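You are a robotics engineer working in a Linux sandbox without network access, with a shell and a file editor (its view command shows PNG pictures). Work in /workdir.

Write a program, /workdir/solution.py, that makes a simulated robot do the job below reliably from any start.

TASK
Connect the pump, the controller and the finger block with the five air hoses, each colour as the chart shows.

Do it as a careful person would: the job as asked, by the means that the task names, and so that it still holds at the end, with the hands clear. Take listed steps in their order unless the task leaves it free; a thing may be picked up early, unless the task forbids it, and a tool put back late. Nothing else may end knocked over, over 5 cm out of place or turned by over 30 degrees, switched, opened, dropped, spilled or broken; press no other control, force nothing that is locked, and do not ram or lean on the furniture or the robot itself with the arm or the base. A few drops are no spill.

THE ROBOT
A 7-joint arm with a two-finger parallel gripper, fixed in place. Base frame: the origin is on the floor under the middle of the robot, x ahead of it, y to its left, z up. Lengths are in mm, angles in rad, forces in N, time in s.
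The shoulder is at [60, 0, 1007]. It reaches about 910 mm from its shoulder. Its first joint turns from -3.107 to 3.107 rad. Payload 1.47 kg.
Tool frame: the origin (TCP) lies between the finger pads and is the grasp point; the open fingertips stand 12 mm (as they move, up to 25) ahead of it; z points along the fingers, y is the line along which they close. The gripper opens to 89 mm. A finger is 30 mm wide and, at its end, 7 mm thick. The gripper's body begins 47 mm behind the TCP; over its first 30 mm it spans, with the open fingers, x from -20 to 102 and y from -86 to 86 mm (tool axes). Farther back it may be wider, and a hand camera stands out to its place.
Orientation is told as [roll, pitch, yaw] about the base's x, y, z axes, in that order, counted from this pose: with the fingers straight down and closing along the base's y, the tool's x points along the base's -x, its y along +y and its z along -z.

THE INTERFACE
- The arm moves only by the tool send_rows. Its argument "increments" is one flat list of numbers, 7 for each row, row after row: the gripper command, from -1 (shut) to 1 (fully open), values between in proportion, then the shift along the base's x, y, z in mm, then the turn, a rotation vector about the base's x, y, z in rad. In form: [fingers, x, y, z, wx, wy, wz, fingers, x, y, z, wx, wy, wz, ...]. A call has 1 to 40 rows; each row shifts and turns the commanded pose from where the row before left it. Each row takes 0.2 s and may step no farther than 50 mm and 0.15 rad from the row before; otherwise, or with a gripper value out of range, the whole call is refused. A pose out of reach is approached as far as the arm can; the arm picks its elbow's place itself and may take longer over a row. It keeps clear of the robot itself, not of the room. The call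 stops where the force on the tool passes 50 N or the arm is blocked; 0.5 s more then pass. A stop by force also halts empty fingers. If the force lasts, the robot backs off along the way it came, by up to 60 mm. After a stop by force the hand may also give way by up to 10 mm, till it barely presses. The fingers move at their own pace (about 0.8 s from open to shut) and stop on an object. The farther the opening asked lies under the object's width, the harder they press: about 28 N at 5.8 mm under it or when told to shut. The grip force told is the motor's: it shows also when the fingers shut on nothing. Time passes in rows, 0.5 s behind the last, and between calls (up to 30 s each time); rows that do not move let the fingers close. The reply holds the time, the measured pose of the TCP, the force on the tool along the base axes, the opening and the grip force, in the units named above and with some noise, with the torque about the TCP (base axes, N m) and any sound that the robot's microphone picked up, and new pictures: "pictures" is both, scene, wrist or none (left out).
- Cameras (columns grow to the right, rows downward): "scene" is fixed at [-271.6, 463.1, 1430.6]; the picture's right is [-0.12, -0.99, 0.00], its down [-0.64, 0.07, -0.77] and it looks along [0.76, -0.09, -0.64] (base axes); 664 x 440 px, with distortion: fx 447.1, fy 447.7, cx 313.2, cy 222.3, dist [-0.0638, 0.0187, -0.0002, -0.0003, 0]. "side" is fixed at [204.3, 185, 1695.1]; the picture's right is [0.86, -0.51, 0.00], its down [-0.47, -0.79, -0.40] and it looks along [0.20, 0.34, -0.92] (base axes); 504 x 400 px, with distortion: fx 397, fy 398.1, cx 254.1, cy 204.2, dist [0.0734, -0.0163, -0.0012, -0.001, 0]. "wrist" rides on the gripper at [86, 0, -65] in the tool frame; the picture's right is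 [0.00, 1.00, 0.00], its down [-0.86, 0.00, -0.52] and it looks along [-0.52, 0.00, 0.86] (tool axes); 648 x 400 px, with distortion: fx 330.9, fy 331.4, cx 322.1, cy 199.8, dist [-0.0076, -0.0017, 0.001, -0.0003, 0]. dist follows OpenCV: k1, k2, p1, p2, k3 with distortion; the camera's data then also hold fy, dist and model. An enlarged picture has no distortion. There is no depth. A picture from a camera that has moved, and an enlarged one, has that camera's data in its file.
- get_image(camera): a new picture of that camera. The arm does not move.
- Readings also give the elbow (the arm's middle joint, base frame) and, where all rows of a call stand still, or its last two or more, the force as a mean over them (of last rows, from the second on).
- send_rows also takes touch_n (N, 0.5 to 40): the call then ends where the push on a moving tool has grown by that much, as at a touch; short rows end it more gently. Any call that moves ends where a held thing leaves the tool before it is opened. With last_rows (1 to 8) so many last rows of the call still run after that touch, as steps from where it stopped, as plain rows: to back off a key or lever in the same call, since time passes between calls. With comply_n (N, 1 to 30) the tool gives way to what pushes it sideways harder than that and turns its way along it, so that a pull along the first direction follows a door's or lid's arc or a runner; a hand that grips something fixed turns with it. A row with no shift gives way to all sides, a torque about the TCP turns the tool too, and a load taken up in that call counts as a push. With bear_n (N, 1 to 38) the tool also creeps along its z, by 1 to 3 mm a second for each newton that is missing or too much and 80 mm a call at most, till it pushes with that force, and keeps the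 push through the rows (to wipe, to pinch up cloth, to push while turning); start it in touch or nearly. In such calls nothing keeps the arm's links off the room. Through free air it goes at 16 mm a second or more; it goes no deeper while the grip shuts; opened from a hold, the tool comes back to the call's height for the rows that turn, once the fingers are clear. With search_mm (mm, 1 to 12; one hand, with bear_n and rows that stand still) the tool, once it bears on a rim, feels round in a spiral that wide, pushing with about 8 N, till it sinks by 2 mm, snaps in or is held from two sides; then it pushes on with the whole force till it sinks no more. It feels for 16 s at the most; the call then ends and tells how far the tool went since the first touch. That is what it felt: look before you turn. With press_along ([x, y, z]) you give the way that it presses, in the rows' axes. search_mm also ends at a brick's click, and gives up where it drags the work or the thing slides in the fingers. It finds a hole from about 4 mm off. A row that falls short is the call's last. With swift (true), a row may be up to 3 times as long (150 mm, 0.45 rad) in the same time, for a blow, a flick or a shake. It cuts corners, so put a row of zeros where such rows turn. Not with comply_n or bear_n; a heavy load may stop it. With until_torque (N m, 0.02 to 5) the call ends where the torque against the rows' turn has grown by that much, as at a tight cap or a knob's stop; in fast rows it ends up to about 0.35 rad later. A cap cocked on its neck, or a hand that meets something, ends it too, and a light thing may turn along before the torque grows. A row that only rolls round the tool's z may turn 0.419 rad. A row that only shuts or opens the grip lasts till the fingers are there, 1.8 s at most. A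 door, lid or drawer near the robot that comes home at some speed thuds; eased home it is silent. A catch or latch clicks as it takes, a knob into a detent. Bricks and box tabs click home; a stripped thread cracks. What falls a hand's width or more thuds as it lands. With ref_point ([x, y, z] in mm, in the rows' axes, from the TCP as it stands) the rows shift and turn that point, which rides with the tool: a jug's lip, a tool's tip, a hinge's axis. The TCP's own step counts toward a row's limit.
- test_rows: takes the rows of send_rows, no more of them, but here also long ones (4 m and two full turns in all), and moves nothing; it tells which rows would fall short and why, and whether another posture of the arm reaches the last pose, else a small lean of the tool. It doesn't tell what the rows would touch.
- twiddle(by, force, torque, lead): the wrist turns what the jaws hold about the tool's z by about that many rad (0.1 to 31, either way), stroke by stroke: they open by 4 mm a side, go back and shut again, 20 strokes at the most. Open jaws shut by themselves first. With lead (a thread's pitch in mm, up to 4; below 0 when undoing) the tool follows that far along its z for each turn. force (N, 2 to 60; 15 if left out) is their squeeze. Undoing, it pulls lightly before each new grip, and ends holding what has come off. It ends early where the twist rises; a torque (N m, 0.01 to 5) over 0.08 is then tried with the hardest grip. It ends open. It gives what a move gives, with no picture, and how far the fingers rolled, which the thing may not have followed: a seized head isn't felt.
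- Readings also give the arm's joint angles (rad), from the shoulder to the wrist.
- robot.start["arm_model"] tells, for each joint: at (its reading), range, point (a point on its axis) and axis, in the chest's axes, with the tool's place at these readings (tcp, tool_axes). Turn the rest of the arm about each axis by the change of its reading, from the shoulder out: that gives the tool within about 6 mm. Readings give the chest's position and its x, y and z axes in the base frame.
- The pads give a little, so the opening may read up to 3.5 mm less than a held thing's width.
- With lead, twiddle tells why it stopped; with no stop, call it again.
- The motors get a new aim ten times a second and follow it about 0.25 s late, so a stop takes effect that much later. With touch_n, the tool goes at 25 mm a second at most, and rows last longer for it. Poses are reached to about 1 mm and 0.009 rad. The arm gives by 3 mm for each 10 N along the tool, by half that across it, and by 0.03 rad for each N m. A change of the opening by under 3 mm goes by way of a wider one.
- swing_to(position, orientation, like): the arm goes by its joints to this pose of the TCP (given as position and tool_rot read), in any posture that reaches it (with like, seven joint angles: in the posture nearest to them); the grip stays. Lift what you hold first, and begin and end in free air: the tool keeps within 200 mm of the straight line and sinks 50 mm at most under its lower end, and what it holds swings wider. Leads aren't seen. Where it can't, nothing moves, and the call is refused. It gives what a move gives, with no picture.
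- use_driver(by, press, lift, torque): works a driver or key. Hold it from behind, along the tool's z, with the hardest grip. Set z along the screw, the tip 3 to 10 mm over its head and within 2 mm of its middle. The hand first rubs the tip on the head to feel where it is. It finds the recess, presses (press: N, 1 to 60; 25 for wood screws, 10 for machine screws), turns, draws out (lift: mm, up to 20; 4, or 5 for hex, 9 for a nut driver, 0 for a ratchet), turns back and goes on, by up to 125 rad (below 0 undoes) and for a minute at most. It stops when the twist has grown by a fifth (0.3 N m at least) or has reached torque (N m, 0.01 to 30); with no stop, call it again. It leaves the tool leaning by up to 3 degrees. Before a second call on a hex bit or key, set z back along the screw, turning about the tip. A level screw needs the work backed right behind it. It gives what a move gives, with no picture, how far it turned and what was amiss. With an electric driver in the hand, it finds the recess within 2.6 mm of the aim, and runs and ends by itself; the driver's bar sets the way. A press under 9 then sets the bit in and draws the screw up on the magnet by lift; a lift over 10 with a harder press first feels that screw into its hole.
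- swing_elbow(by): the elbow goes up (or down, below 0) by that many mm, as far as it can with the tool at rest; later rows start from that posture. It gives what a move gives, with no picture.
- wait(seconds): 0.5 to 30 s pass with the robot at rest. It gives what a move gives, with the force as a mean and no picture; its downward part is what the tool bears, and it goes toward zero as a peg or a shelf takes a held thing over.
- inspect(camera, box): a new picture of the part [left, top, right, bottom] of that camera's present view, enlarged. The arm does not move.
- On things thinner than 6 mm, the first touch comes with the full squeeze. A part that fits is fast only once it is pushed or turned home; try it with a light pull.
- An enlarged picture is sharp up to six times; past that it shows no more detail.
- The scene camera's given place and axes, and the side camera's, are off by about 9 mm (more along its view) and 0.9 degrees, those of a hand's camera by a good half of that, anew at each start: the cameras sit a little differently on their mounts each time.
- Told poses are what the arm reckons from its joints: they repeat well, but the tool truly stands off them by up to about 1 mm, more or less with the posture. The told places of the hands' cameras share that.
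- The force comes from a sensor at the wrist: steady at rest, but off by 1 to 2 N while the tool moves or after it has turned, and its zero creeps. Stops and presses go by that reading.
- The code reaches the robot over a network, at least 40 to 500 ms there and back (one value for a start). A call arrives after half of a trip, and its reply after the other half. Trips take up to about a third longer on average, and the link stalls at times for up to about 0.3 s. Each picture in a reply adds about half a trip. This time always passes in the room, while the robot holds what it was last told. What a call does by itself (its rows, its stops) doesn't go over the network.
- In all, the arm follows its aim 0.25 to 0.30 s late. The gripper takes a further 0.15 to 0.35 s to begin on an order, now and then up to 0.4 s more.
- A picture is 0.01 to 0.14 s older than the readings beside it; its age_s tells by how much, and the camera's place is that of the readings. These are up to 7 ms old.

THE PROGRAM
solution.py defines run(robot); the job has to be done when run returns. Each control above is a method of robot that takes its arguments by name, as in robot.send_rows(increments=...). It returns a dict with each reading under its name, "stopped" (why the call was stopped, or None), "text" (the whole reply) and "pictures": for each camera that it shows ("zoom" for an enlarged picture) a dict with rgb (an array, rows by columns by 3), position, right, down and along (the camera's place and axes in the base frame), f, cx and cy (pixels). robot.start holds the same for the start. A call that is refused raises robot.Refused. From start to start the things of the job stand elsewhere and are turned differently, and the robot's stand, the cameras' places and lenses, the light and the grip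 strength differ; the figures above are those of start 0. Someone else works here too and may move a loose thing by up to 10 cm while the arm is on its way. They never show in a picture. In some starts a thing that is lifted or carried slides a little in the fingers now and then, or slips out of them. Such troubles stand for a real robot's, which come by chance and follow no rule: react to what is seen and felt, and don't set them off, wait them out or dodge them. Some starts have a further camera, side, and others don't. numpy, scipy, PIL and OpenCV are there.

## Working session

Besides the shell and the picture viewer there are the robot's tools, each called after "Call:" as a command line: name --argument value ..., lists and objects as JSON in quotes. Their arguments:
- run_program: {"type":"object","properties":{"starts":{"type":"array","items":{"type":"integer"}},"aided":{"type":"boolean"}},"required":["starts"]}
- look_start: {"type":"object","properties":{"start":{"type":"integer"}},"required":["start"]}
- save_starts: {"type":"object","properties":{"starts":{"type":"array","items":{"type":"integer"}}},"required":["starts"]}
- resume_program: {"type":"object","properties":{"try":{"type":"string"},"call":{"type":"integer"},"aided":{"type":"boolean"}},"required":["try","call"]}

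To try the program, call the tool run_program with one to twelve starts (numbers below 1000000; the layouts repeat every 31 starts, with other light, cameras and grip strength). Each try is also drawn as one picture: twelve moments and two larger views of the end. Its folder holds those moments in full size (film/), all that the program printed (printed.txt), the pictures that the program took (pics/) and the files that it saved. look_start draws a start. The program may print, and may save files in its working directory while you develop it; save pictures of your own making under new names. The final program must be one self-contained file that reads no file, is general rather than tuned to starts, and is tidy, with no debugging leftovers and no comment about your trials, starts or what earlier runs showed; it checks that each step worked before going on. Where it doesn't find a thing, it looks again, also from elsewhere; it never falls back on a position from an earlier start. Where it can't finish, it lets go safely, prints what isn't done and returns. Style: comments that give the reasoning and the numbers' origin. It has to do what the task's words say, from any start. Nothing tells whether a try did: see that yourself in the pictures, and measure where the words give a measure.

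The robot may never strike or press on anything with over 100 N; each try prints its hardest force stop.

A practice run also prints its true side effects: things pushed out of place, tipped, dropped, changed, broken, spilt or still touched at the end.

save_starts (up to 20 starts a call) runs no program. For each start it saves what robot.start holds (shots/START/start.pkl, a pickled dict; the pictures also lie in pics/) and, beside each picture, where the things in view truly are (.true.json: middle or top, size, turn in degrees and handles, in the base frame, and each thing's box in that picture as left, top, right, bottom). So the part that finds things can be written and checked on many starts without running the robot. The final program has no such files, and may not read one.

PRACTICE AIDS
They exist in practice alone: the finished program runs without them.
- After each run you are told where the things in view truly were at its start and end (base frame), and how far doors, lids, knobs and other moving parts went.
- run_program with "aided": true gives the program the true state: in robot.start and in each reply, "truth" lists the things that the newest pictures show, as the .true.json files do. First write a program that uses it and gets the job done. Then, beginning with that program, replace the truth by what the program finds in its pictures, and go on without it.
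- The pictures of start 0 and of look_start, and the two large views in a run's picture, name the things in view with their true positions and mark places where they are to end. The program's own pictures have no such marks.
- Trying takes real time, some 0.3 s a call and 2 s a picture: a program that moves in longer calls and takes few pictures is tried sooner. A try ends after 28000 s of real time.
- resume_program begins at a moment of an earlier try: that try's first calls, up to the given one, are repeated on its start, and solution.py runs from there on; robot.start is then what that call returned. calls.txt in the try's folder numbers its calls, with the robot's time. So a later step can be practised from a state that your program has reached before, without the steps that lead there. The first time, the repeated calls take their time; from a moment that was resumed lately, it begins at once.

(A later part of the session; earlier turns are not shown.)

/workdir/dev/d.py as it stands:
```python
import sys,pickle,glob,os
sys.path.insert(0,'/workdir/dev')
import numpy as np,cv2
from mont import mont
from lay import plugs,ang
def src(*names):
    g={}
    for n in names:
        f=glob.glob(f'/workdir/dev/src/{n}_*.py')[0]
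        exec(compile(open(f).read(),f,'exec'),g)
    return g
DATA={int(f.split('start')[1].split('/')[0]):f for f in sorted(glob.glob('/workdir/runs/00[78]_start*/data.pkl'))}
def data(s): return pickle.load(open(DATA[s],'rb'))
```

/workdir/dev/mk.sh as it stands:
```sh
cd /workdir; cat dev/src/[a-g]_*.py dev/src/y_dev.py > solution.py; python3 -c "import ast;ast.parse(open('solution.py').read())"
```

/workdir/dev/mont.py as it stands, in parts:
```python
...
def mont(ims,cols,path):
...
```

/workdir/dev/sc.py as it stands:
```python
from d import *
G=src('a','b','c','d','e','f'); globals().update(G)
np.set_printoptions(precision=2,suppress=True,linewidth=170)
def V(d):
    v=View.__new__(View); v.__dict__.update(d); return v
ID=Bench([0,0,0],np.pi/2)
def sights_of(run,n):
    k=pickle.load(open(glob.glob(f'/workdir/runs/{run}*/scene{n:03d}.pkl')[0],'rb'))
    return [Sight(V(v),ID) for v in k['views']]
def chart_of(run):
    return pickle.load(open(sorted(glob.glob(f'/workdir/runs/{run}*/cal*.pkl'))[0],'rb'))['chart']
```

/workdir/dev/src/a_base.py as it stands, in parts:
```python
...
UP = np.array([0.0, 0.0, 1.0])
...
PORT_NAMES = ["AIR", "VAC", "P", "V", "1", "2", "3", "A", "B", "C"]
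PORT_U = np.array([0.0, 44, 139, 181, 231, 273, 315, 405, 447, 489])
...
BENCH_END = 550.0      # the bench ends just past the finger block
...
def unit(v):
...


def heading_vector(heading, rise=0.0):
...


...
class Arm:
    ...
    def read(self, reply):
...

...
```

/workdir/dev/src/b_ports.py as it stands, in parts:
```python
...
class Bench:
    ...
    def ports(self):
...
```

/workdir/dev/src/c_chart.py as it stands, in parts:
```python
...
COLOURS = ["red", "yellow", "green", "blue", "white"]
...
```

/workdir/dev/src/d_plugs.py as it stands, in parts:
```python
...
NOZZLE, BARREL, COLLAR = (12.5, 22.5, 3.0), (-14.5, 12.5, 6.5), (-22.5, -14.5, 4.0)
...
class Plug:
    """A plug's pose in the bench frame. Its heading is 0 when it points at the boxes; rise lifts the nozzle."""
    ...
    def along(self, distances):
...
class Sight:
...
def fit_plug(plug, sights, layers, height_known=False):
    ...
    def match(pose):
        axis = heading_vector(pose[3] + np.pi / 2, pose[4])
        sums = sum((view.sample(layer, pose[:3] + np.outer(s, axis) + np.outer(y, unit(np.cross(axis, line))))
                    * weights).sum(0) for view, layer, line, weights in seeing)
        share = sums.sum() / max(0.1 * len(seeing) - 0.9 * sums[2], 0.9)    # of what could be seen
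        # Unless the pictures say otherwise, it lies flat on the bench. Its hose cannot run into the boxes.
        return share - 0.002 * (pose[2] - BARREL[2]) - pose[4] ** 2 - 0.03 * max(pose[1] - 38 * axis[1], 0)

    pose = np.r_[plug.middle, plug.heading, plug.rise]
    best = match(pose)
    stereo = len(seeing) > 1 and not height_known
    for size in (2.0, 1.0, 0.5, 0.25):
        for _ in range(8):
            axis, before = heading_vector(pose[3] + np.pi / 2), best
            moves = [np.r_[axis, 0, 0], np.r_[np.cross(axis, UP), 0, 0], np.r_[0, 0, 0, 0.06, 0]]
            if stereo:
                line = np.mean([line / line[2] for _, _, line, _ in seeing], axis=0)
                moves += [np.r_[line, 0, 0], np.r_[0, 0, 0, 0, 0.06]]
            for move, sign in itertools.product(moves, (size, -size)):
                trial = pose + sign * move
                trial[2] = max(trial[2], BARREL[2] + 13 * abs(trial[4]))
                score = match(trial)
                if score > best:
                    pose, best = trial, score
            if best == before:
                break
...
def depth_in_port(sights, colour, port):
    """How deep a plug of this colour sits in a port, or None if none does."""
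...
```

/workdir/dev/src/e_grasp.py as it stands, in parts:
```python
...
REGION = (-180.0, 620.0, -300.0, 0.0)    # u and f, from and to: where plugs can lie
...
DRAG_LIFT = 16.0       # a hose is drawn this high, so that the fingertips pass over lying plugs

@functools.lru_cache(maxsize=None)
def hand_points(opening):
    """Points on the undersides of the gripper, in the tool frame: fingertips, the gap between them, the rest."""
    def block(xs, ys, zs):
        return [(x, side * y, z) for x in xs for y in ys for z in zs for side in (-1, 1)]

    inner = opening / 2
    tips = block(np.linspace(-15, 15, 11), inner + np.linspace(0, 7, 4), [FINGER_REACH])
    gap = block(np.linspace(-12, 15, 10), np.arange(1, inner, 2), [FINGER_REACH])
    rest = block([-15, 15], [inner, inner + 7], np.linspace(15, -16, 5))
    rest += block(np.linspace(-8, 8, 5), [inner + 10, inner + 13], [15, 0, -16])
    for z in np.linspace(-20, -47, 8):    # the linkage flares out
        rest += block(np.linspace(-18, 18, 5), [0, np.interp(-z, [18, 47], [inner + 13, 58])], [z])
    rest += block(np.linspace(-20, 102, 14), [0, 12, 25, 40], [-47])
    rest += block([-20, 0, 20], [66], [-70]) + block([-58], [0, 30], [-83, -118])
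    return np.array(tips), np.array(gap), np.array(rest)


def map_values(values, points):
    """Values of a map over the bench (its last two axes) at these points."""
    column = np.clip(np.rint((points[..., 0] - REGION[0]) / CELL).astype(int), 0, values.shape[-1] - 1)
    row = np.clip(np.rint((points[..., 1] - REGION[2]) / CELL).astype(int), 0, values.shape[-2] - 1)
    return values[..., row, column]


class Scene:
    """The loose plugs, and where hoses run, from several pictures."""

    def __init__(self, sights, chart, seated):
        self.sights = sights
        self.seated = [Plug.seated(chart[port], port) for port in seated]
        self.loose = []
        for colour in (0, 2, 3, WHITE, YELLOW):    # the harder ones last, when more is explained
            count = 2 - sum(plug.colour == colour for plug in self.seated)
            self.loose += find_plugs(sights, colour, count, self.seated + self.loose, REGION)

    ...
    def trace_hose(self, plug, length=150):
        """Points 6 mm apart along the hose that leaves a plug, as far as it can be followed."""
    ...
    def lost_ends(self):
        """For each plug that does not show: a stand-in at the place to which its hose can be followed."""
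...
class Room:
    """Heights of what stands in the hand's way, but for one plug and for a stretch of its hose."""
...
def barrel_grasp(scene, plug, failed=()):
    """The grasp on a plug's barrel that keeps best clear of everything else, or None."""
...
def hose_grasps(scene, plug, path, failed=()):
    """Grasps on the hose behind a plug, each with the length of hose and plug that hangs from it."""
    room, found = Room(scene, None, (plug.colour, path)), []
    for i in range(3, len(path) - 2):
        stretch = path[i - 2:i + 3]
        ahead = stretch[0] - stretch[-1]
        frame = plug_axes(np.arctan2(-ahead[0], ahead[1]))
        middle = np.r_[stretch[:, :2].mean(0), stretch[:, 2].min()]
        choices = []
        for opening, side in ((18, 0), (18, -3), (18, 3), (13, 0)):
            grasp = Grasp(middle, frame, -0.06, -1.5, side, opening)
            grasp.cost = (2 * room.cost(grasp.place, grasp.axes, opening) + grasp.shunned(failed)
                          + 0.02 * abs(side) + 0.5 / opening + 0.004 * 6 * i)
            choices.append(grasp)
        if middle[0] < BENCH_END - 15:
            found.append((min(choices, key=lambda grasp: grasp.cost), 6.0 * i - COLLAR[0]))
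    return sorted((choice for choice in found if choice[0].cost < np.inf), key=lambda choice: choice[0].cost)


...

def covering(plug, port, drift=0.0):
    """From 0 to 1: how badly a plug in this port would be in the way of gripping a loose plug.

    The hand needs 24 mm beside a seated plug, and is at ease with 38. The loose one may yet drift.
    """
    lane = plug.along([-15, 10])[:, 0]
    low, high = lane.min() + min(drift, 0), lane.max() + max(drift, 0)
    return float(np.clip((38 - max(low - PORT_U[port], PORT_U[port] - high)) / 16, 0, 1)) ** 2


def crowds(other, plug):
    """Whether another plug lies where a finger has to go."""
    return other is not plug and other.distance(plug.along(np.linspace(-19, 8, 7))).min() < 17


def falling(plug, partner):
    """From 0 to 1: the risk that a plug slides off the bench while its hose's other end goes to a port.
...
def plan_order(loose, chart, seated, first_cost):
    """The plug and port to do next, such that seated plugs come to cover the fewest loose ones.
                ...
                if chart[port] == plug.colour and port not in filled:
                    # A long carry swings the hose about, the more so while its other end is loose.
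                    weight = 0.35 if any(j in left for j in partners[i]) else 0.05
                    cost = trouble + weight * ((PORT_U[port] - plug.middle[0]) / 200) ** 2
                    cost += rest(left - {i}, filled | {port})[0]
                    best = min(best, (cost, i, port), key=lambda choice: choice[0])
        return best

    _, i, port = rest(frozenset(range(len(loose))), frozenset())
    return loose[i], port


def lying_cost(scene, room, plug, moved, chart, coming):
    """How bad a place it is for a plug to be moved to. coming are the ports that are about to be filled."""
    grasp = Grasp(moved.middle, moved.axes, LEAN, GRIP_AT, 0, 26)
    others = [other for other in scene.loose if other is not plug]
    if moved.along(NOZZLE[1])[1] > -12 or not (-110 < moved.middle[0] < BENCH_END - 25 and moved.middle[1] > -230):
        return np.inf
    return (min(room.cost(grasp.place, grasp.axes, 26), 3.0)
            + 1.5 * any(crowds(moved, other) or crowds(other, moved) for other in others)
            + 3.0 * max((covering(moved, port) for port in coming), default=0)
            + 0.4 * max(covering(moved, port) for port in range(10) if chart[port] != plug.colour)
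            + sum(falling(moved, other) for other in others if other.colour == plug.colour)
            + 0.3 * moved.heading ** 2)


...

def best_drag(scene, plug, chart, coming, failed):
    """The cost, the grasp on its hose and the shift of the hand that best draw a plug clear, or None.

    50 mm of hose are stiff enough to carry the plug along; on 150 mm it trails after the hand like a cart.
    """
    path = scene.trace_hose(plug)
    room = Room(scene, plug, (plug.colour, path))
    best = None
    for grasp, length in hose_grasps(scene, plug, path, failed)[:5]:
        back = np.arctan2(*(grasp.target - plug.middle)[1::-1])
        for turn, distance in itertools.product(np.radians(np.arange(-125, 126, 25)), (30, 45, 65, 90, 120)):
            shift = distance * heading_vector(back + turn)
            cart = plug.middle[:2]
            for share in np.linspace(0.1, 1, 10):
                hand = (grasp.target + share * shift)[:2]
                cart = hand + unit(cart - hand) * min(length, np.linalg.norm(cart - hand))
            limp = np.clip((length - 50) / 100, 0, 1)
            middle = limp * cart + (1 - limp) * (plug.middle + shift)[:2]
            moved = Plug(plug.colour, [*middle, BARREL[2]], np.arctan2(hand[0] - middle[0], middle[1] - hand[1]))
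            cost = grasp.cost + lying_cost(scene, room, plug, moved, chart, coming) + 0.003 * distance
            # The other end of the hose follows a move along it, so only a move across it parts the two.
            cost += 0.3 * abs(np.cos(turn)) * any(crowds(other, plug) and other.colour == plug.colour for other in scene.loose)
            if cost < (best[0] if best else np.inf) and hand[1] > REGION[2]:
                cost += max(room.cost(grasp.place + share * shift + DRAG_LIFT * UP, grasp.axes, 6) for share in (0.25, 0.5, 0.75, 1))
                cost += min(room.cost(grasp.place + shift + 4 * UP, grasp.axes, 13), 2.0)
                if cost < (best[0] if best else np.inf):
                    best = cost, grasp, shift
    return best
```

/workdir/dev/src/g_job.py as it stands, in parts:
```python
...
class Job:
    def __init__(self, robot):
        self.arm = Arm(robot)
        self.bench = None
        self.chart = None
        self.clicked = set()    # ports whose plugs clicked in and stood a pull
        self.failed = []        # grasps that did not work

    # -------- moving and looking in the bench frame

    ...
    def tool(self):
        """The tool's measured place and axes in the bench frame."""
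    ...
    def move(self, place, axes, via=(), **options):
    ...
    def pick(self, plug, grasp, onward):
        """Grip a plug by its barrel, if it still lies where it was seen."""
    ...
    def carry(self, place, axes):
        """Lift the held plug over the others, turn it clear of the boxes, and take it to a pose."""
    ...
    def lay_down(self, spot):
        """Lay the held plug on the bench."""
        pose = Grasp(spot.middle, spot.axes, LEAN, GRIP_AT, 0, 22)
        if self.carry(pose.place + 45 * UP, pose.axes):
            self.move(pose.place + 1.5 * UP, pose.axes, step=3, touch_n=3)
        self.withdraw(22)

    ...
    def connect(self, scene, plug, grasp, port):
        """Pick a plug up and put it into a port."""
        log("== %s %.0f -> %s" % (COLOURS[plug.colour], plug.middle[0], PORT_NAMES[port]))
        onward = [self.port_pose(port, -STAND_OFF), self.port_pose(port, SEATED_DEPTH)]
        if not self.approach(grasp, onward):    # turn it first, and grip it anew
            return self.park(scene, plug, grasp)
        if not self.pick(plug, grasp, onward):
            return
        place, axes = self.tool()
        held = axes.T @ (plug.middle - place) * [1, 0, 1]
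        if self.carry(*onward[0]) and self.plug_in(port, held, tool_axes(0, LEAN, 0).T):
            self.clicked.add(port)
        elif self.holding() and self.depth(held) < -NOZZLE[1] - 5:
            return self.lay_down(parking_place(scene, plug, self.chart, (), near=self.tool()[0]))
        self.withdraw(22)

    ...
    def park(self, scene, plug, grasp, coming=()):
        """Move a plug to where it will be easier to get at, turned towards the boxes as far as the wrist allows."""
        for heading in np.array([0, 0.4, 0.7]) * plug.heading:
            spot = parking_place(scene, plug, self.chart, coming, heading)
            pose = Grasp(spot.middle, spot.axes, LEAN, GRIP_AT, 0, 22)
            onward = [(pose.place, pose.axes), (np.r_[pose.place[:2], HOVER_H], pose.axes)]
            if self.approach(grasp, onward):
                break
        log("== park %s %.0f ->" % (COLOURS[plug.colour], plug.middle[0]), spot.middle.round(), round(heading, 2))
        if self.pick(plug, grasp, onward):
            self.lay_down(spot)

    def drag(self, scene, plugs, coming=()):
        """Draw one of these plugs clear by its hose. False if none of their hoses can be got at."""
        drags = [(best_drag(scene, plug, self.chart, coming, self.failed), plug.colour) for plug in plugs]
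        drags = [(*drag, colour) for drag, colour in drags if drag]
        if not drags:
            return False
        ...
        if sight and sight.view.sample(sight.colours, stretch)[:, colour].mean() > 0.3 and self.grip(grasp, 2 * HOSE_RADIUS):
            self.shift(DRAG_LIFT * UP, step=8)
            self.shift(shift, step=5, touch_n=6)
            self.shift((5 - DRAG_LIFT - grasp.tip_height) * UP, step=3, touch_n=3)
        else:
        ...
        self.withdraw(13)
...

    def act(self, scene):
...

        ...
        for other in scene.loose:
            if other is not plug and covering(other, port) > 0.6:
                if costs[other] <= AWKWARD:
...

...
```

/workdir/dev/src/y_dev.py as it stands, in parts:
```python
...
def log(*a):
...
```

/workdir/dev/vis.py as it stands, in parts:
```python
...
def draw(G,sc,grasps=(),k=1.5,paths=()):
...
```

View /workdir/dev/v/a.png

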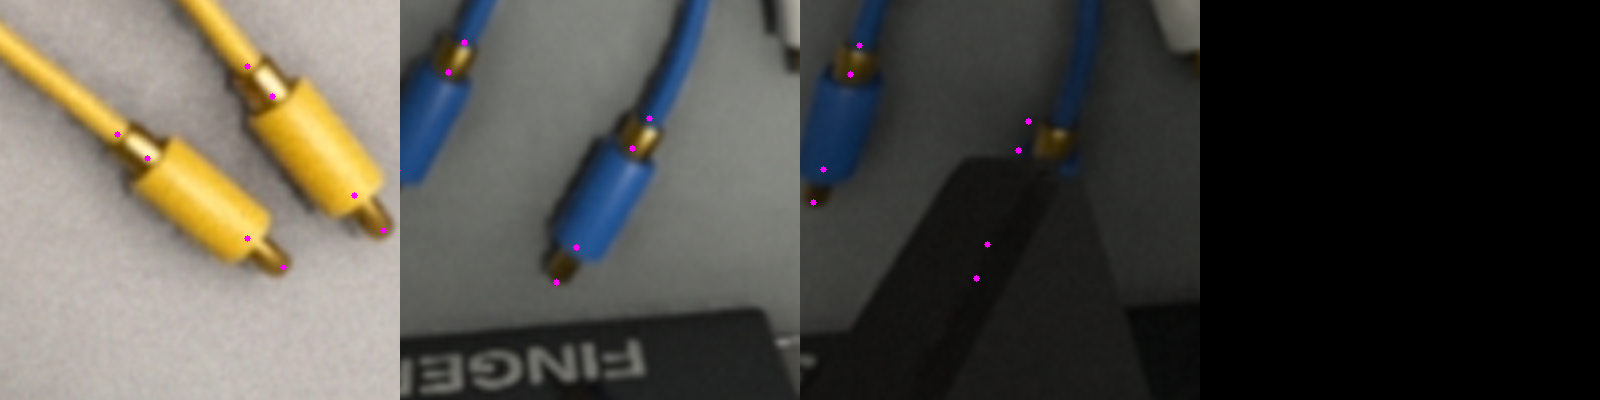

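```bash
cd /workdir/dev; python - <<'EOF'
def sub(f,a,b,n=1):
    s=open(f).read(); assert s.count(a)>=1,(f,a); open(f,'w').write(s.replace(a,b) if n==0 else s.replace(a,b,n))
f='src/d_plugs.py'
sub(f,'''    best = match(pose)
    stereo = len(seeing) > 1 and not height_known
''','''    stereo = len(seeing) > 1 and not height_known
    line = np.mean([line / line[2] for _, _, line, _ in seeing], axis=0)
    if not stereo and not height_known:    # one picture tells no height
        pose[:3] -= line * (pose[2] - BARREL[2])
    best = match(pose)
''')
sub(f,'''                line = np.mean([line / line[2] for _, _, line, _ in seeing], axis=0)
                moves +=''','''                moves +=''')
f='src/e_grasp.py'
s=open(f).read()
a=s.index("def covering("); b=s.index("def crowds(")
s=s[:a]+'''def covering(plug, port, drifts=(0.0,)):
    """From 0 to 1: how badly a plug in this port would be in the way of gripping a loose plug.

    The hand needs 24 mm beside a seated plug, and is at ease with 38. The loose one may yet drift.
    """
    lane = np.add.outer(plug.along([-15, 10])[:, 0], drifts)
    return float(np.clip((38 - max(lane.min() - PORT_U[port], PORT_U[port] - lane.max())) / 16, 0, 1)) ** 2


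'''+s[b:]
a=s.index("    @functools.lru_cache(maxsize=None)\n    def cover("); b=s.index("    _, i, port = rest(")
s=s[:a]+'''    @functools.lru_cache(maxsize=None)
    def cover(i, port, partner_port, waited):
        # Each step may nudge a loose plug a little. When its hose's other end is lifted, the loop
        # springs open by about 15 mm, and the plug follows a carry towards its own side a little.
        drifts = [-2.0 * waited, 2.0 * waited]
        if partner_port is not None:
            other = loose[partners[i][0]].middle[0]
            outward = np.sign(loose[i].middle[0] - other)
            drifts.append(outward * (15 + 0.15 * max(outward * (PORT_U[partner_port] - other), 0)))
        return covering(loose[i], port, drifts)

    @functools.lru_cache(maxsize=None)
    def rest(left, filled):
        best = (np.inf if left else 0.0, None, None)
        # An end that waits for its turn wanders along the boxes, so finish a hose soon.
        waiting = 0.06 * sum(not any(j in left for j in partners[i]) for i in left)
        for i in left:
            plug = loose[i]
            own = next((port for port in filled if chart[port] == plug.colour), None)
            if filled:
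                trouble = (1.5 * max(cover(i, port, own, min(len(filled), 4)) for port in (*filled, *seated))
                           + 0.7 * any(crowding[i][j] for j in left) + 0.1)
            else:
                trouble = first_cost[i]
            trouble += waiting + sum(2 * falling(loose[j], plug) for j in partners[i] if j in left)
            for port in ports:
                if chart[port] == plug.colour and port not in filled:
                    # A long carry swings the hose about, the more so while its other end is loose.
                    weight = 0.35 if any(j in left for j in partners[i]) else 0.05
                    cost = trouble + weight * ((PORT_U[port] - plug.middle[0]) / 200) ** 2
                    cost += rest(left - {i}, filled | {port})[0]
                    best = min(best, (cost, i, port), key=lambda choice: choice[0])
        return best

'''+s[b:]
s=s.replace("if moved.along(NOZZLE[1])[1] > -12 or not (-110 < moved.middle[0] < BENCH_END - 25 and moved.middle[1] > -230):","if not (-130 < moved.middle[0] < BENCH_END - 20 and moved.middle[1] > -240):")
a=s.index("def best_drag(")
s=s[:a]+'''def after_drag(plug, pivot, grip, shift):
    """Where a plug comes to rest when its hose is gripped, moved by shift, and let go.

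    The hose is springy. It straightens from its loop through the place where it was let go, and takes
    back a third of a move along itself, or the first 40 mm if it was pressing the plug against a box.
    """
    strand, length = unit((grip + shift - pivot) * [1, 1, 0]), np.linalg.norm(plug.middle - grip)
    back = np.linalg.norm(grip - pivot) - np.linalg.norm(grip + shift - pivot)
    length += max(back / 3, min(back, 40) if plug.along(NOZZLE[1])[1] > -6 else -np.inf)
    middle = grip + shift + length * strand
    middle[1:] = min(middle[1], -NOZZLE[1] - 1), BARREL[2]
    return Plug(plug.colour, middle, np.arctan2(-strand[0], strand[1]))


def best_drag(scene, plug, chart, coming, failed, shortest):
    """The cost, the grasp on its hose and the shift of the hand that best draw a plug clear, or None."""
    path = scene.trace_hose(plug, 220)
    pivot = plug.middle + 270 * unit(path[-1] - plug.middle)    # the loop, half the hose's length away
    room = Room(scene, plug, (plug.colour, path))
    partners = [other for other in scene.seated + scene.loose
                if other.colour == plug.colour and np.linalg.norm(other.middle - plug.middle) > 1]
    best = (np.inf, None, None)
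    for grasp in hose_grasps(scene, plug, path[:26], failed)[:5]:
        back = np.arctan2(*(grasp.target - plug.middle)[1::-1])
        across = heading_vector(back + np.pi / 2)
        inward = sum(np.sign(across @ (other.middle - plug.middle)) for other in partners)
        for turn, distance in itertools.product(np.radians(np.arange(-100, 101, 20)), (30, 40, 50, 65, 80, 100, 125, 150)):
            shift = distance * heading_vector(back + turn)
            hand = grasp.place + shift
            # A move that closes the loop tends to spring back.
            cost = grasp.cost + 0.003 * distance + 0.5 * max(inward * np.sin(turn), 0)
            if distance < shortest or cost > best[0] or hand[1] < REGION[2] or hand[0] > BENCH_END - 15:
                continue
            cost += np.mean([lying_cost(scene, room, plug, after_drag(plug, pivot, grasp.target, shift + error * across),
                                        chart, coming) for error in np.array([-1, 0, 1]) * (3 + 0.04 * distance)])
            if cost < best[0]:
                cost += 0.5 * max(room.cost(grasp.place + share * shift + DRAG_LIFT * UP, grasp.axes, 6)
                                  for share in np.linspace(0.2, 1, 5))
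                cost += 0.5 * min(room.cost(hand + 4 * UP, grasp.axes, 13), 2.0)
                best = min(best, (cost, grasp, shift), key=lambda drag: drag[0])
    return best if best[1] else None
'''
s=s.replace('''    """Grasps on the hose behind a plug, each with the length of hose and plug that hangs from it."""''','''    """Grasps on the hose behind a plug, the best first."""''')
s=s.replace("found.append((min(choices, key=lambda grasp: grasp.cost), 6.0 * i - COLLAR[0]))","found.append(min(choices, key=lambda grasp: grasp.cost))")
s=s.replace("return sorted((choice for choice in found if choice[0].cost < np.inf), key=lambda choice: choice[0].cost)","return sorted((grasp for grasp in found if grasp.cost < np.inf), key=lambda grasp: grasp.cost)")
open(f,'w').write(s)
f='src/g_job.py'
sub(f,"        self.failed = []        # grasps that did not work\n","        self.failed = []        # grasps that did not work\n        self.moves = collections.Counter()    # of each colour: how often its plugs were moved aside since the last click\n")
sub(f,"        drags = [(best_drag(scene, plug, self.chart, coming, self.failed), plug.colour) for plug in plugs]\n","        # Where one drag has not been enough, the next is longer.\n        drags = [(best_drag(scene, plug, self.chart, coming, self.failed, min(30 * self.moves[plug.colour], 100)), plug.colour)\n                 for plug in plugs]\n")
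sub(f,"            self.shift(DRAG_LIFT * UP, step=8)\n","            self.moves[colour] += 1\n            self.shift(DRAG_LIFT * UP, step=8)\n")
sub(f,"        if self.pick(plug, grasp, onward):\n            self.lay_down(spot)\n","        if self.pick(plug, grasp, onward):\n            self.moves[plug.colour] += 1\n            self.lay_down(spot)\n")
sub(f,"            self.clicked.add(port)\n        elif","            self.clicked.add(port)\n            self.moves.clear()\n        elif")
sub(f,"            if other is not plug and covering(other, port) > 0.6:","            if other is not plug and covering(other, port) > 0.6 and self.moves[other.colour] < 2:")
sub(f,'''        if self.carry(pose.place + 45 * UP, pose.axes):
            self.move(pose.place + 1.5 * UP, pose.axes, step=3, touch_n=3)
''','''        self.carry(pose.place + 45 * UP, pose.axes)
        self.shift((pose.place[2] + 1.5 - self.tool()[0][2]) * UP, step=3, touch_n=3)
''')
EOF
cat > t17.py <<'EOF'
from sc import *
import vis,time
ch=chart_of('010'); ims=[]
for r,n in [(a.split(':')[0],int(a.split(':')[1])) for a in sys.argv[1:]]:
    S=sights_of(r,n); t0=time.time()
    dp={p:depth_in_port(S,ch[p],p) for p in range(10)}; seated=[p for p in dp if dp[p] is not None]
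    sc=Scene(S,ch,seated); t1=time.time()
    gs=[barrel_grasp(sc,p) for p in sc.loose]
    ends=sc.lost_ends()+[p for p,g in zip(sc.loose,gs) if not g or g.cost>1]; t2=time.time()
    dr=[best_drag(sc,e,ch,(),[],0) for e in ends]; t3=time.time()
    p,port=plan_order(sc.loose,ch,seated,[min(g.cost,5) if g else 5 for g in gs])
    print(n,COLOURS[p.colour],p.middle,PORT_NAMES[port],[d and (round(d[0],2),d[1].target,d[2]) for d in dr],np.diff([t0,t1,t2,t3,time.time()]))
    paths=[d[1].target+np.linspace(0,1,30)[:,None]*d[2] for d in dr if d]
    for e,d in zip(ends,dr):
        if d: paths.append(after_drag(e,e.middle+270*unit(sc.trace_hose(e,220)[-1]-e.middle),d[1].target,d[2]).along(np.arange(-22,23,2.)))
    ims.append(vis.draw(G,sc,[d[1] for d in dr if d],1.15,paths))
mont(ims,2,'v/a.png')
EOF
python t17.py 010:15 011:11 011:213 011:240 011:265 011:282 011:307 011:162
```

```text
15 green [226.55 -67.     6.5 ] 2 [(np.float64(0.61), array([ 407.81, -176.79,    2.5 ]), array([  6.44, -29.3 ,   0.  ])), (np.float64(0.57), array([ 380.1 , -165.16,    6.  ]), array([-49.34,  -8.08,   0.  ]))] [4.52 0.28 1.36 0.23]
11 green [166.65 -49.53   6.5 ] C [(np.float64(1.3), array([ 530.52, -192.02,    2.5 ]), array([-79.3 ,  10.57,   0.  ]))] [4.19 1.11 0.38 0.01]
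213 blue [ 524.47 -130.13    7.28] 1 [] [2.33 0.11 0.   0.  ]
240 yellow [   5.27 -113.83    6.5 ] VAC [(np.float64(1.04), array([ 268.36, -136.61,    2.5 ]), array([ 47.47, -44.4 ,   0.  ]))] [1.82 0.08 0.49 0.  ]
265 yellow [   5.26 -113.91    6.5 ] VAC [(np.float64(0.79), array([ 261.86, -132.18,    2.5 ]), array([-28.38,   9.72,   0.  ]))] [2.23 0.95 0.52 0.  ]
282 yellow [   5.18 -113.81    6.5 ] VAC [(np.float64(1.12), array([ 243.28, -110.09,    2.5 ]), array([ 73.34, -67.98,   0.  ]))] [1.76 0.08 0.59 0.  ]
307 yellow [   5.36 -114.      6.5 ] VAC [(np.float64(1.0), array([201.88, -62.7 ,   6.  ]), array([ 28.93, -40.78,   0.  ]))] [1.77 0.08 0.63 0.  ]
162 yellow [   5.22 -113.75    6.5 ] VAC [(np.float64(1.36), array([ 531.05, -187.12,    6.  ]), array([-99.08, -13.53,   0.  ]))] [2.76 1.04 0.34 0.  ]
```

View /workdir/dev/v/a.png

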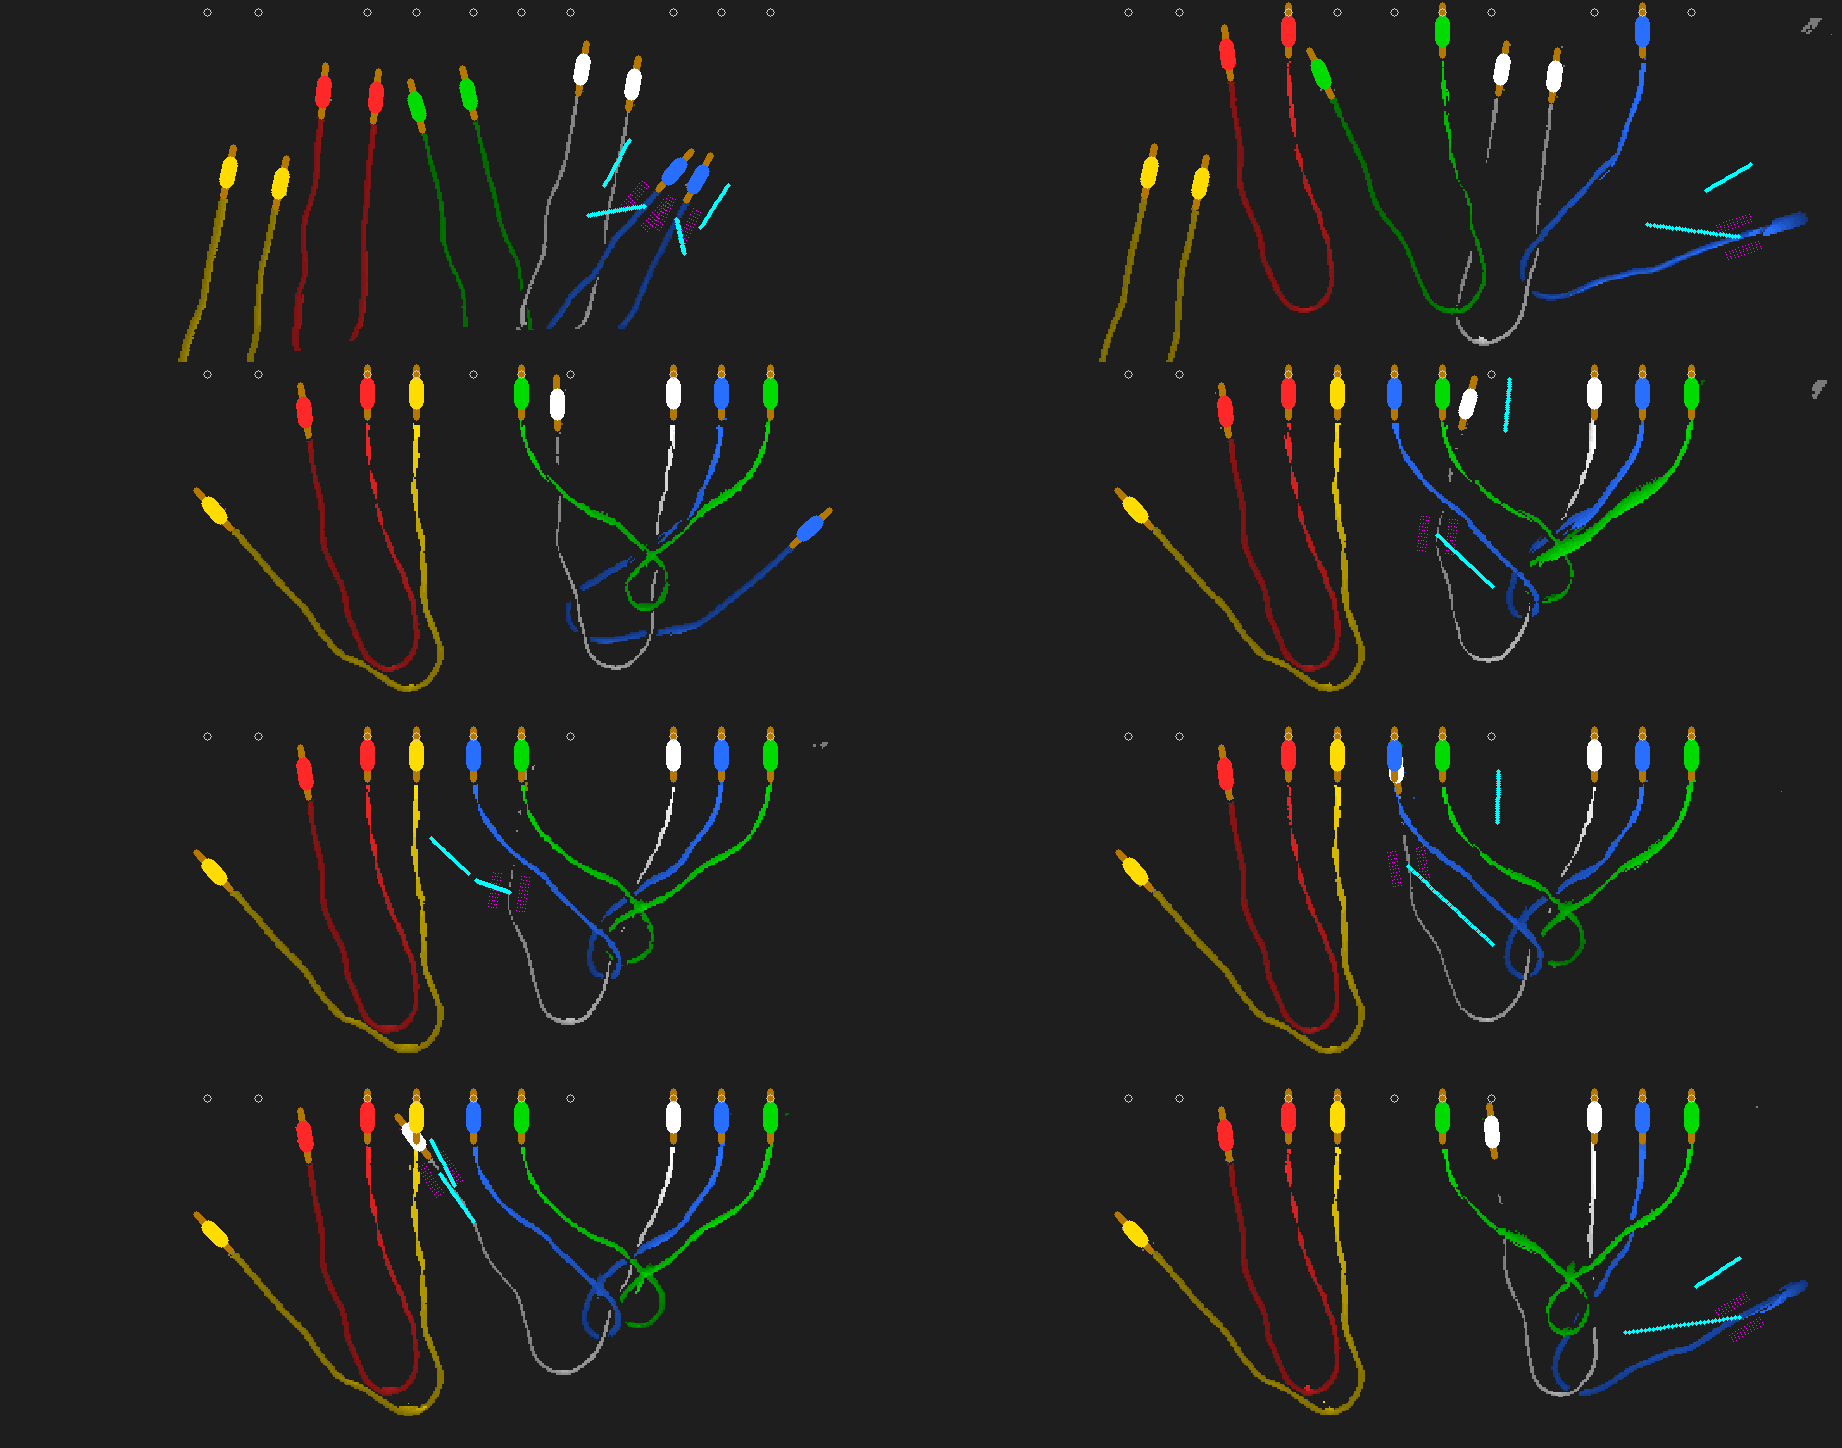

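```bash
cd /workdir/dev; python - <<'EOF'
def sub(f,a,b,n=1):
    s=open(f).read(); assert s.count(a)>=1,(f,a); open(f,'w').write(s.replace(a,b) if n==0 else s.replace(a,b,n))
f='src/e_grasp.py'
sub(f,'''        drifts = [-2.0 * waited, 2.0 * waited]
        if partner_port is not None:
            other = loose[partners[i][0]].middle[0]
            outward = np.sign(loose[i].middle[0] - other)
            drifts.append(outward * (15 + 0.15 * max(outward * (PORT_U[partner_port] - other), 0)))
        return covering(loose[i], port, drifts)
''','''        drifts, distance = [-2.0 * waited, 2.0 * waited], -loose[i].middle[1]
        if partner_port is not None:
            other = loose[partners[i][0]].middle
            outward = np.sign(loose[i].middle[0] - other[0])
            drifts.append(outward * (15 + 0.15 * max(outward * (PORT_U[partner_port] - other[0]), 0)))
            distance += 0.4 * other[1]
        elif port in seated and distance > 70:    # this plug's hose is there to be seen
            return min(first_cost[i], 1.0) / 1.5
        # Far from the boxes only the seated plug's hose may come to lie in the way.
        return covering(loose[i], port, drifts) * np.interp(distance, [55, 140], [1, 0.35])
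''')
sub(f,"trouble = (1.5 * max(cover(i, port, own, min(len(filled), 4)) for port in (*filled, *seated))\n                           + 0.7 * any(crowding[i][j] for j in left) + 0.1)","trouble = (max(0.1, *(1.5 * cover(i, port, own, min(len(filled), 4)) for port in (*filled, *seated)))\n                           + 0.7 * any(crowding[i][j] for j in left))")
EOF
python t17.py 011:213 | cut -c1-100; echo 1900 > cap.txt; sh mk.sh
```

```text
213 white [303.75 -21.75   7.  ] 3 [] [2.19 0.11 0.   0.  ]
```

Call:
run_program --starts '[66,83]'

```text
start 66: the program ran to its end; ended at 930 s after 376 calls; force stops 0; side effects: none; picture: runs/012_start66/film.png
truly, at the start (base frame, mm): red air hose middle [185.0, 349.0, 744.0]; red hose plug middle [304.0, 411.0, 746.0], turned -71.0 degrees; red hose plug middle [317.0, 391.0, 746.0], turned -66.0 degrees; yellow air hose middle [142.0, 394.0, 744.0]; yellow hose plug middle [233.0, 498.0, 746.0], turned -51.0 degrees; yellow hose plug middle [258.0, 464.0, 746.0], turned -48.0 degrees; blue air hose middle [484.0, 150.0, 743.0]; blue hose plug middle [576.0, 238.0, 749.0], turned -62.0 degrees; blue hose plug middle [569.0, 257.0, 746.0], turned -31.0 degrees; green air hose middle [290.0, 328.0, 743.0]; green hose plug middle [400.0, 409.0, 746.0], turned -63.0 degrees; green hose plug middle [421.0, 368.0, 746.0], turned -63.0 degrees; white air hose middle [465.0, 195.0, 746.0]; white hose plug middle [460.0, 333.0, 746.0], turned -3.0 degrees; white hose plug middle [485.0, 328.0, 746.0], turned 0.0 degrees; hose chart middle [655.0, 554.0, 956.0], turned -47.0 degrees
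truly, at the end (base frame, mm): red air hose middle [242.0, 454.0, 764.0]; red hose plug middle [375.0, 492.0, 785.0], turned -45.0 degrees; red hose plug middle [277.0, 590.0, 785.0], turned -44.0 degrees; yellow air hose middle [272.0, 424.0, 762.0]; yellow hose plug middle [405.0, 463.0, 785.0], turned -45.0 degrees; yellow hose plug middle [308.0, 559.0, 785.0], turned -45.0 degrees; blue air hose middle [446.0, 265.0, 770.0]; blue hose plug middle [593.0, 274.0, 784.0], turned -45.0 degrees; blue hose plug middle [440.0, 427.0, 784.0], turned -44.0 degrees; green air hose middle [452.0, 244.0, 765.0]; green hose plug middle [470.0, 397.0, 785.0], turned -45.0 degrees; green hose plug middle [622.0, 245.0, 785.0], turned -46.0 degrees; white air hose middle [437.0, 242.0, 760.0]; white hose plug middle [499.0, 368.0, 784.0], turned -45.0 degrees; white hose plug middle [563.0, 304.0, 785.0], turned -46.0 degrees; hose chart middle [655.0, 554.0, 956.0], turned -47.0 degrees
All ten plugs are in their ports.

start 83: the program ran to its end; ended at 1470 s after 549 calls; force stops 1, the hardest at 50 N; side effects: white hose b is still touched; picture: runs/012_start83/film.png
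truly, at the start (base frame, mm): red air hose middle [326.0, -6.0, 745.0]; red hose plug middle [461.0, 55.0, 752.0], turned -75.0 degrees; red hose plug middle [457.0, -29.0, 747.0], turned -81.0 degrees; yellow air hose middle [394.0, 69.0, 743.0]; yellow hose plug middle [527.0, 100.0, 746.0], turned -84.0 degrees; yellow hose plug middle [532.0, 55.0, 746.0], turned -84.0 degrees; blue air hose middle [356.0, -299.0, 743.0]; blue hose plug middle [471.0, -223.0, 746.0], turned -66.0 degrees; blue hose plug middle [490.0, -265.0, 746.0], turned -66.0 degrees; green air hose middle [395.0, -18.0, 746.0]; green hose plug middle [533.0, 7.0, 746.0], turned -86.0 degrees; green hose plug middle [527.0, -62.0, 746.0], turned -101.0 degrees; white air hose middle [415.0, -93.0, 748.0]; white hose plug middle [550.0, -114.0, 746.0], turned -105.0 degrees; white hose plug middle [540.0, -146.0, 747.0], turned -106.0 degrees; vent riser middle [478.0, 450.0, 775.0], turned -90.0 degrees
truly, at the end (base frame, mm): red air hose middle [464.0, 98.0, 767.0]; red hose plug middle [563.0, 83.0, 785.0], turned -88.0 degrees; red hose plug middle [562.0, 221.0, 785.0], turned -87.0 degrees; yellow air hose middle [437.0, 121.0, 760.0]; yellow hose plug middle [563.0, 178.0, 784.0], turned -90.0 degrees; yellow hose plug middle [563.0, 41.0, 785.0], turned -91.0 degrees; blue air hose middle [464.0, -142.0, 775.0]; blue hose plug middle [563.0, -224.0, 784.0], turned -91.0 degrees; blue hose plug middle [563.0, -10.0, 785.0], turned -87.0 degrees; green air hose middle [466.0, -162.0, 775.0]; green hose plug middle [563.0, -266.0, 785.0], turned 87.0 degrees; green hose plug middle [563.0, -51.0, 785.0], turned 92.0 degrees; white air hose middle [449.0, -60.0, 767.0]; white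 hose plug middle [563.0, -92.0, 785.0], turned -92.0 degrees; white hose plug middle [521.0, -172.0, 793.0], turned -87.0 degrees; hose chart middle [813.0, -56.0, 956.0], turned -94.0 degrees
dev cap
```

```bash
cd /workdir; cat > dev/lg.sh <<'EOF'
# compact log: one line per step
grep -v "swing\|] width 1[23]\|] down: touched True short [01]" /workdir/runs/$1*start$2/log.txt | sed -e 's/\[\([0-9]*\) \([0-9]*\) [0-9]*\]/[\1 \2]/' -e 's/  */ /g' -e 's/\[ /[/g' -e 's/in ports.*:[0-9.]* *\(MISSING.*\)*$/ports \1/' | awk '/ports $/{next} /== /{printf "\n%s",$0;next} /°/{printf "\n%s",$0;next} {sub(/^\[[0-9]* [0-9]*\]/,""); printf " |%s",$0} END{print ""}' | sed -e 's/hover \[[^]]*\] [-0-9.]* score/hov/' -e 's/held \(\[[^]]*\]\) \(\[[^]]*\]\) \([0-9.]*\) port \[[^]]*\]/held \1 \2 \3/g' -e 's/aligned \[[^]]*\] level [-0-9.]* //g' -e 's/push: depth \([0-9.]*\) \[[^]]*\]/push \1/g' -e "s/'//g" | cut -c1-${3:-330}
EOF
sh dev/lg.sh 012 66
```

```text
[16 48] r169,-125,-20°:inf r147,-120,-26°:inf g216,-53,-18°:0.10 g259,-67,-18°:0.11 b442,-41,13°:inf b461,-48,-16°:inf w332,-51,45°:0.51 w311,-65,42°:0.60 y76,-114,-3°:0.10 y35,-109,-4°:0.11
[16 48] == drag red by [-21. -21. 0.] at [129. -156. 2.] cost 0.22 | width 4.3
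[33 90] r126,-139,-27°:0.10 r163,-138,-22°:0.15 g216,-52,-18°:0.13 g260,-67,-18°:0.10 b442,-41,13°:inf b461,-48,-17°:inf w333,-51,44°:0.51 w311,-65,42°:0.58 y76,-114,-3°:0.11 y34,-109,-5°:0.14
[33 90] == drag blue by [-30. 1. 0.] at [449. -87. 6.] cost 1.18 | down: touched True short 4.4 bite 5.0 [0.5 0.4 4.4]
[45 125] r162,-139,-22°:0.11 r125,-140,-27°:0.11 g216,-53,-18°:0.10 g259,-67,-18°:0.11 b442,-41,12°:inf b460,-48,-15°:inf w332,-52,45°:0.53 w311,-65,43°:0.58 y76,-114,-3°:0.10 y34,-109,-5°:0.10
[45 125] == drag blue by [-26. -30. 0.] at [440. -126. 2.] cost 1.01 | width 4.3
[63 175] r162,-139,-21°:0.11 r125,-140,-27°:0.11 g216,-53,-18°:0.10 g259,-67,-18°:0.13 b421,-74,-6°:inf b441,-58,4°:inf w329,-55,30°:inf w312,-66,27°:inf y76,-114,-3°:0.11 y34,-109,-5°:0.11
[63 175] == drag white by [28. 10. 0.] at [350. -90. 6.] cost 0.24 | width 4.3
[81 224] r126,-139,-27°:0.10 r163,-138,-22°:0.15 g216,-53,-18°:0.11 g259,-67,-18°:0.13 b441,-58,5°:inf b421,-74,-7°:inf w358,-45,30°:0.11 w312,-65,26°:0.10 y76,-114,-3°:0.11 y34,-109,-5°:0.11
[81 224] == drag blue by [21. -21. 0.] at [446. -110. 2.] cost 0.51 | width 4.3
[99 273] r162,-139,-22°:0.15 r125,-140,-27°:0.10 g215,-53,-18°:0.10 g259,-67,-18°:0.11 b461,-79,7°:0.16 b420,-74,-7°:0.11 w358,-45,31°:0.13 w312,-65,27°:0.11 y76,-114,-3°:0.11 y34,-109,-5°:0.11
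[99 273] == white 312 -> 3 | hov 0.60 0.31 | held [-0.27 0.31 -0.46] [0. 0.001 -0.003] 0.83 0.90 | touch [0.2 4.5 0. ] [-0.1 -0.8 -0.2] | push 10.5 [snap] False | pull 4.9 N, back 0.0
[120 328] r125,-140,-27°:0.10 r162,-139,-22°:0.11 g216,-53,-18°:0.10 g259,-67,-18°:0.10 b461,-79,6°:0.16 b420,-75,-4°:0.11 w362,-25,3°:0.11 y34,-109,-5°:0.11 y76,-114,-3°:0.11
[120 328] == park blue 420 -> [440. -125. 6.] -0.0 | hov 0.68 0.67
[137 378] r125,-139,-27°:0.11 r162,-138,-22°:0.15 g215,-52,-18°:0.13 g259,-67,-18°:0.14 b441,-124,-4°:0.60 b465,-115,2°:inf w361,-24,3°:0.11 y76,-114,-3°:0.14 y34,-109,-5°:0.10
[137 378] == blue 441 -> B | hov 0.65 0.68 | held [-0.84 0.49 -0.13] [-0. -0.002 0.011] 0.78 0.79 | touch [0.1 3.7 -0.2] [0.1 -0.9 -0.4] | push 5.7 [] True | push 9.9 [snap] True | pull 2.9 N, back 0.1
[160 435] r125,-140,-27°:0.11 r162,-139,-21°:0.11 g216,-53,-18°:0.11 g259,-67,-18°:0.10 b493,-34,-5°:0.11 w362,-25,3°:0.11 y35,-109,-5°:0.11 y76,-115,-3°:0.10
[160 435] == white 362 -> A | hov 0.63 0.32 | held [0.58 0.08 -0.25] [-0. 0. -0.001] 0.85 0.91 | touch [-0.3 3.8 -0.6] [0.2 -0.2 -0.4] | push 8.0 [] True | push 10.7 [snap] False | pull 6.7 N, back 0.1
[183 492] r162,-139,-22°:0.15 r125,-140,-27°:0.10 g216,-53,-18°:0.11 g259,-67,-18°:0.11 b493,-33,-5°:0.10 y76,-114,-3°:0.11 y34,-109,-5°:0.10
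[183 492] == park green 259 -> [350. -67. 6.] -0.0 | hov 0.56 0.64
[199 531] r126,-139,-27°:0.13 r163,-138,-22°:0.13 g352,-65,-6°:0.11 g212,-49,17°:0.11 b493,-33,-5°:0.43 y76,-114,-3°:0.10 y34,-109,-5°:0.11
[199 531] == green 212 -> 2 | hov 0.51 0.62 | held [0.48 0.68 0.03] [0. -0.01 0.009] 0.81 0.93 | touch [-0.4 4.8 -0.3] [1.1 -3.7 1.1] | push 11.6 [snap] False | pull 3.2 N, back 0.1
[220 578] r126,-140,-27°:0.11 r162,-139,-22°:0.11 g362,-54,-9°:0.10 b493,-33,-5°:0.10 y76,-115,-3°:0.10 y35,-109,-5°:0.10
[220 578] == blue 493 -> 1 | hov 0.63 0.65 | held [-0.28 0.23 -0.56] [-0. -0.001 -0.001] 0.79 0.94 | touch [-0.1 4.3 0. ] [0.3 -1. 0. ] | push 10.8 [snap] False | pull 2.8 N, back 0.0
[239 621] r126,-140,-27°:0.13 r162,-139,-22°:0.11 g363,-52,-12°:0.10 y76,-115,-3°:0.13 y35,-109,-4°:0.11
[239 621] == green 363 -> C | hov 0.61 0.63 | held [0.86 0.43 -0.43] [-0. -0.005 0.001] 0.77 0.91 | touch [-0.1 3.3 0.1] [-0.9 -4.2 1.4] | push 11.1 [snap] False | pull 4.2 N, back 0.1
[258 661] r125,-140,-27°:0.10 r162,-139,-22°:0.11 y76,-115,-3°:0.10 y34,-109,-5°:0.10
[258 661] == red 162 -> AIR | hov 0.71 0.66 | held [0.93 0.32 -0.15] [0. -0.003 0.003] 0.82 0.85 | touch [-0. 5.1 -0.8] [1.1 -3.7 1. ] | push 11.6 [snap] False | pull 1.2 N, back 0.0
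[279 715] r128,-79,-58°:0.10 y38,-90,-27°:0.10 y76,-94,-33°:1.09
[279 715] == yellow 38 -> V | hov 0.77 0.87 | held [0.55 0.45 0.05] [-0. -0.002 0.007] 0.87 0.92 | touch [0.1 4.6 0.2] [-0.6 -0.4 -0.3] | push 10.9 [snap] False | pull 4.3 N, back 0.0
[300 762] r146,-16,-47°:inf y84,-24,24°:0.10
[300 762] == drag red by [35. -20. 0.] at [86. -89. 6.] cost 0.69 | width 4.0
[317 802] r159,-18,-38°:inf y84,-21,28°:0.24
[317 802] == drag red by [-9. -29. 0.] at [131. -55. 6.] cost 0.40 | width 4.0
[335 845] r149,-51,-44°:0.10 y85,-22,30°:0.22
[335 845] == red 149 -> P | hov 0.50 0.62 | held [1.24 0.26 -0.39] [-0. 0.046 -0.004] 0.85 0.92 | touch [0.3 4.6 -0.6] [1.6 -2.8 0.7] | push 9.6 [] True | push 11.6 [snap] False | pull 6.6 N, back 0.3
[355 891] y85,-21,30°:0.28
[355 891] == yellow 85 -> VAC | hov 0.82 0.90 | held [0.88 0.57 -0.22] [-0. 0.002 0.004] 0.86 0.90 | touch [-0.2 5.1 -0.4] [-0.5 -0.6 0.1] | push 11.1 [snap] False | pull 4.8 N, back 0.1 | end
```

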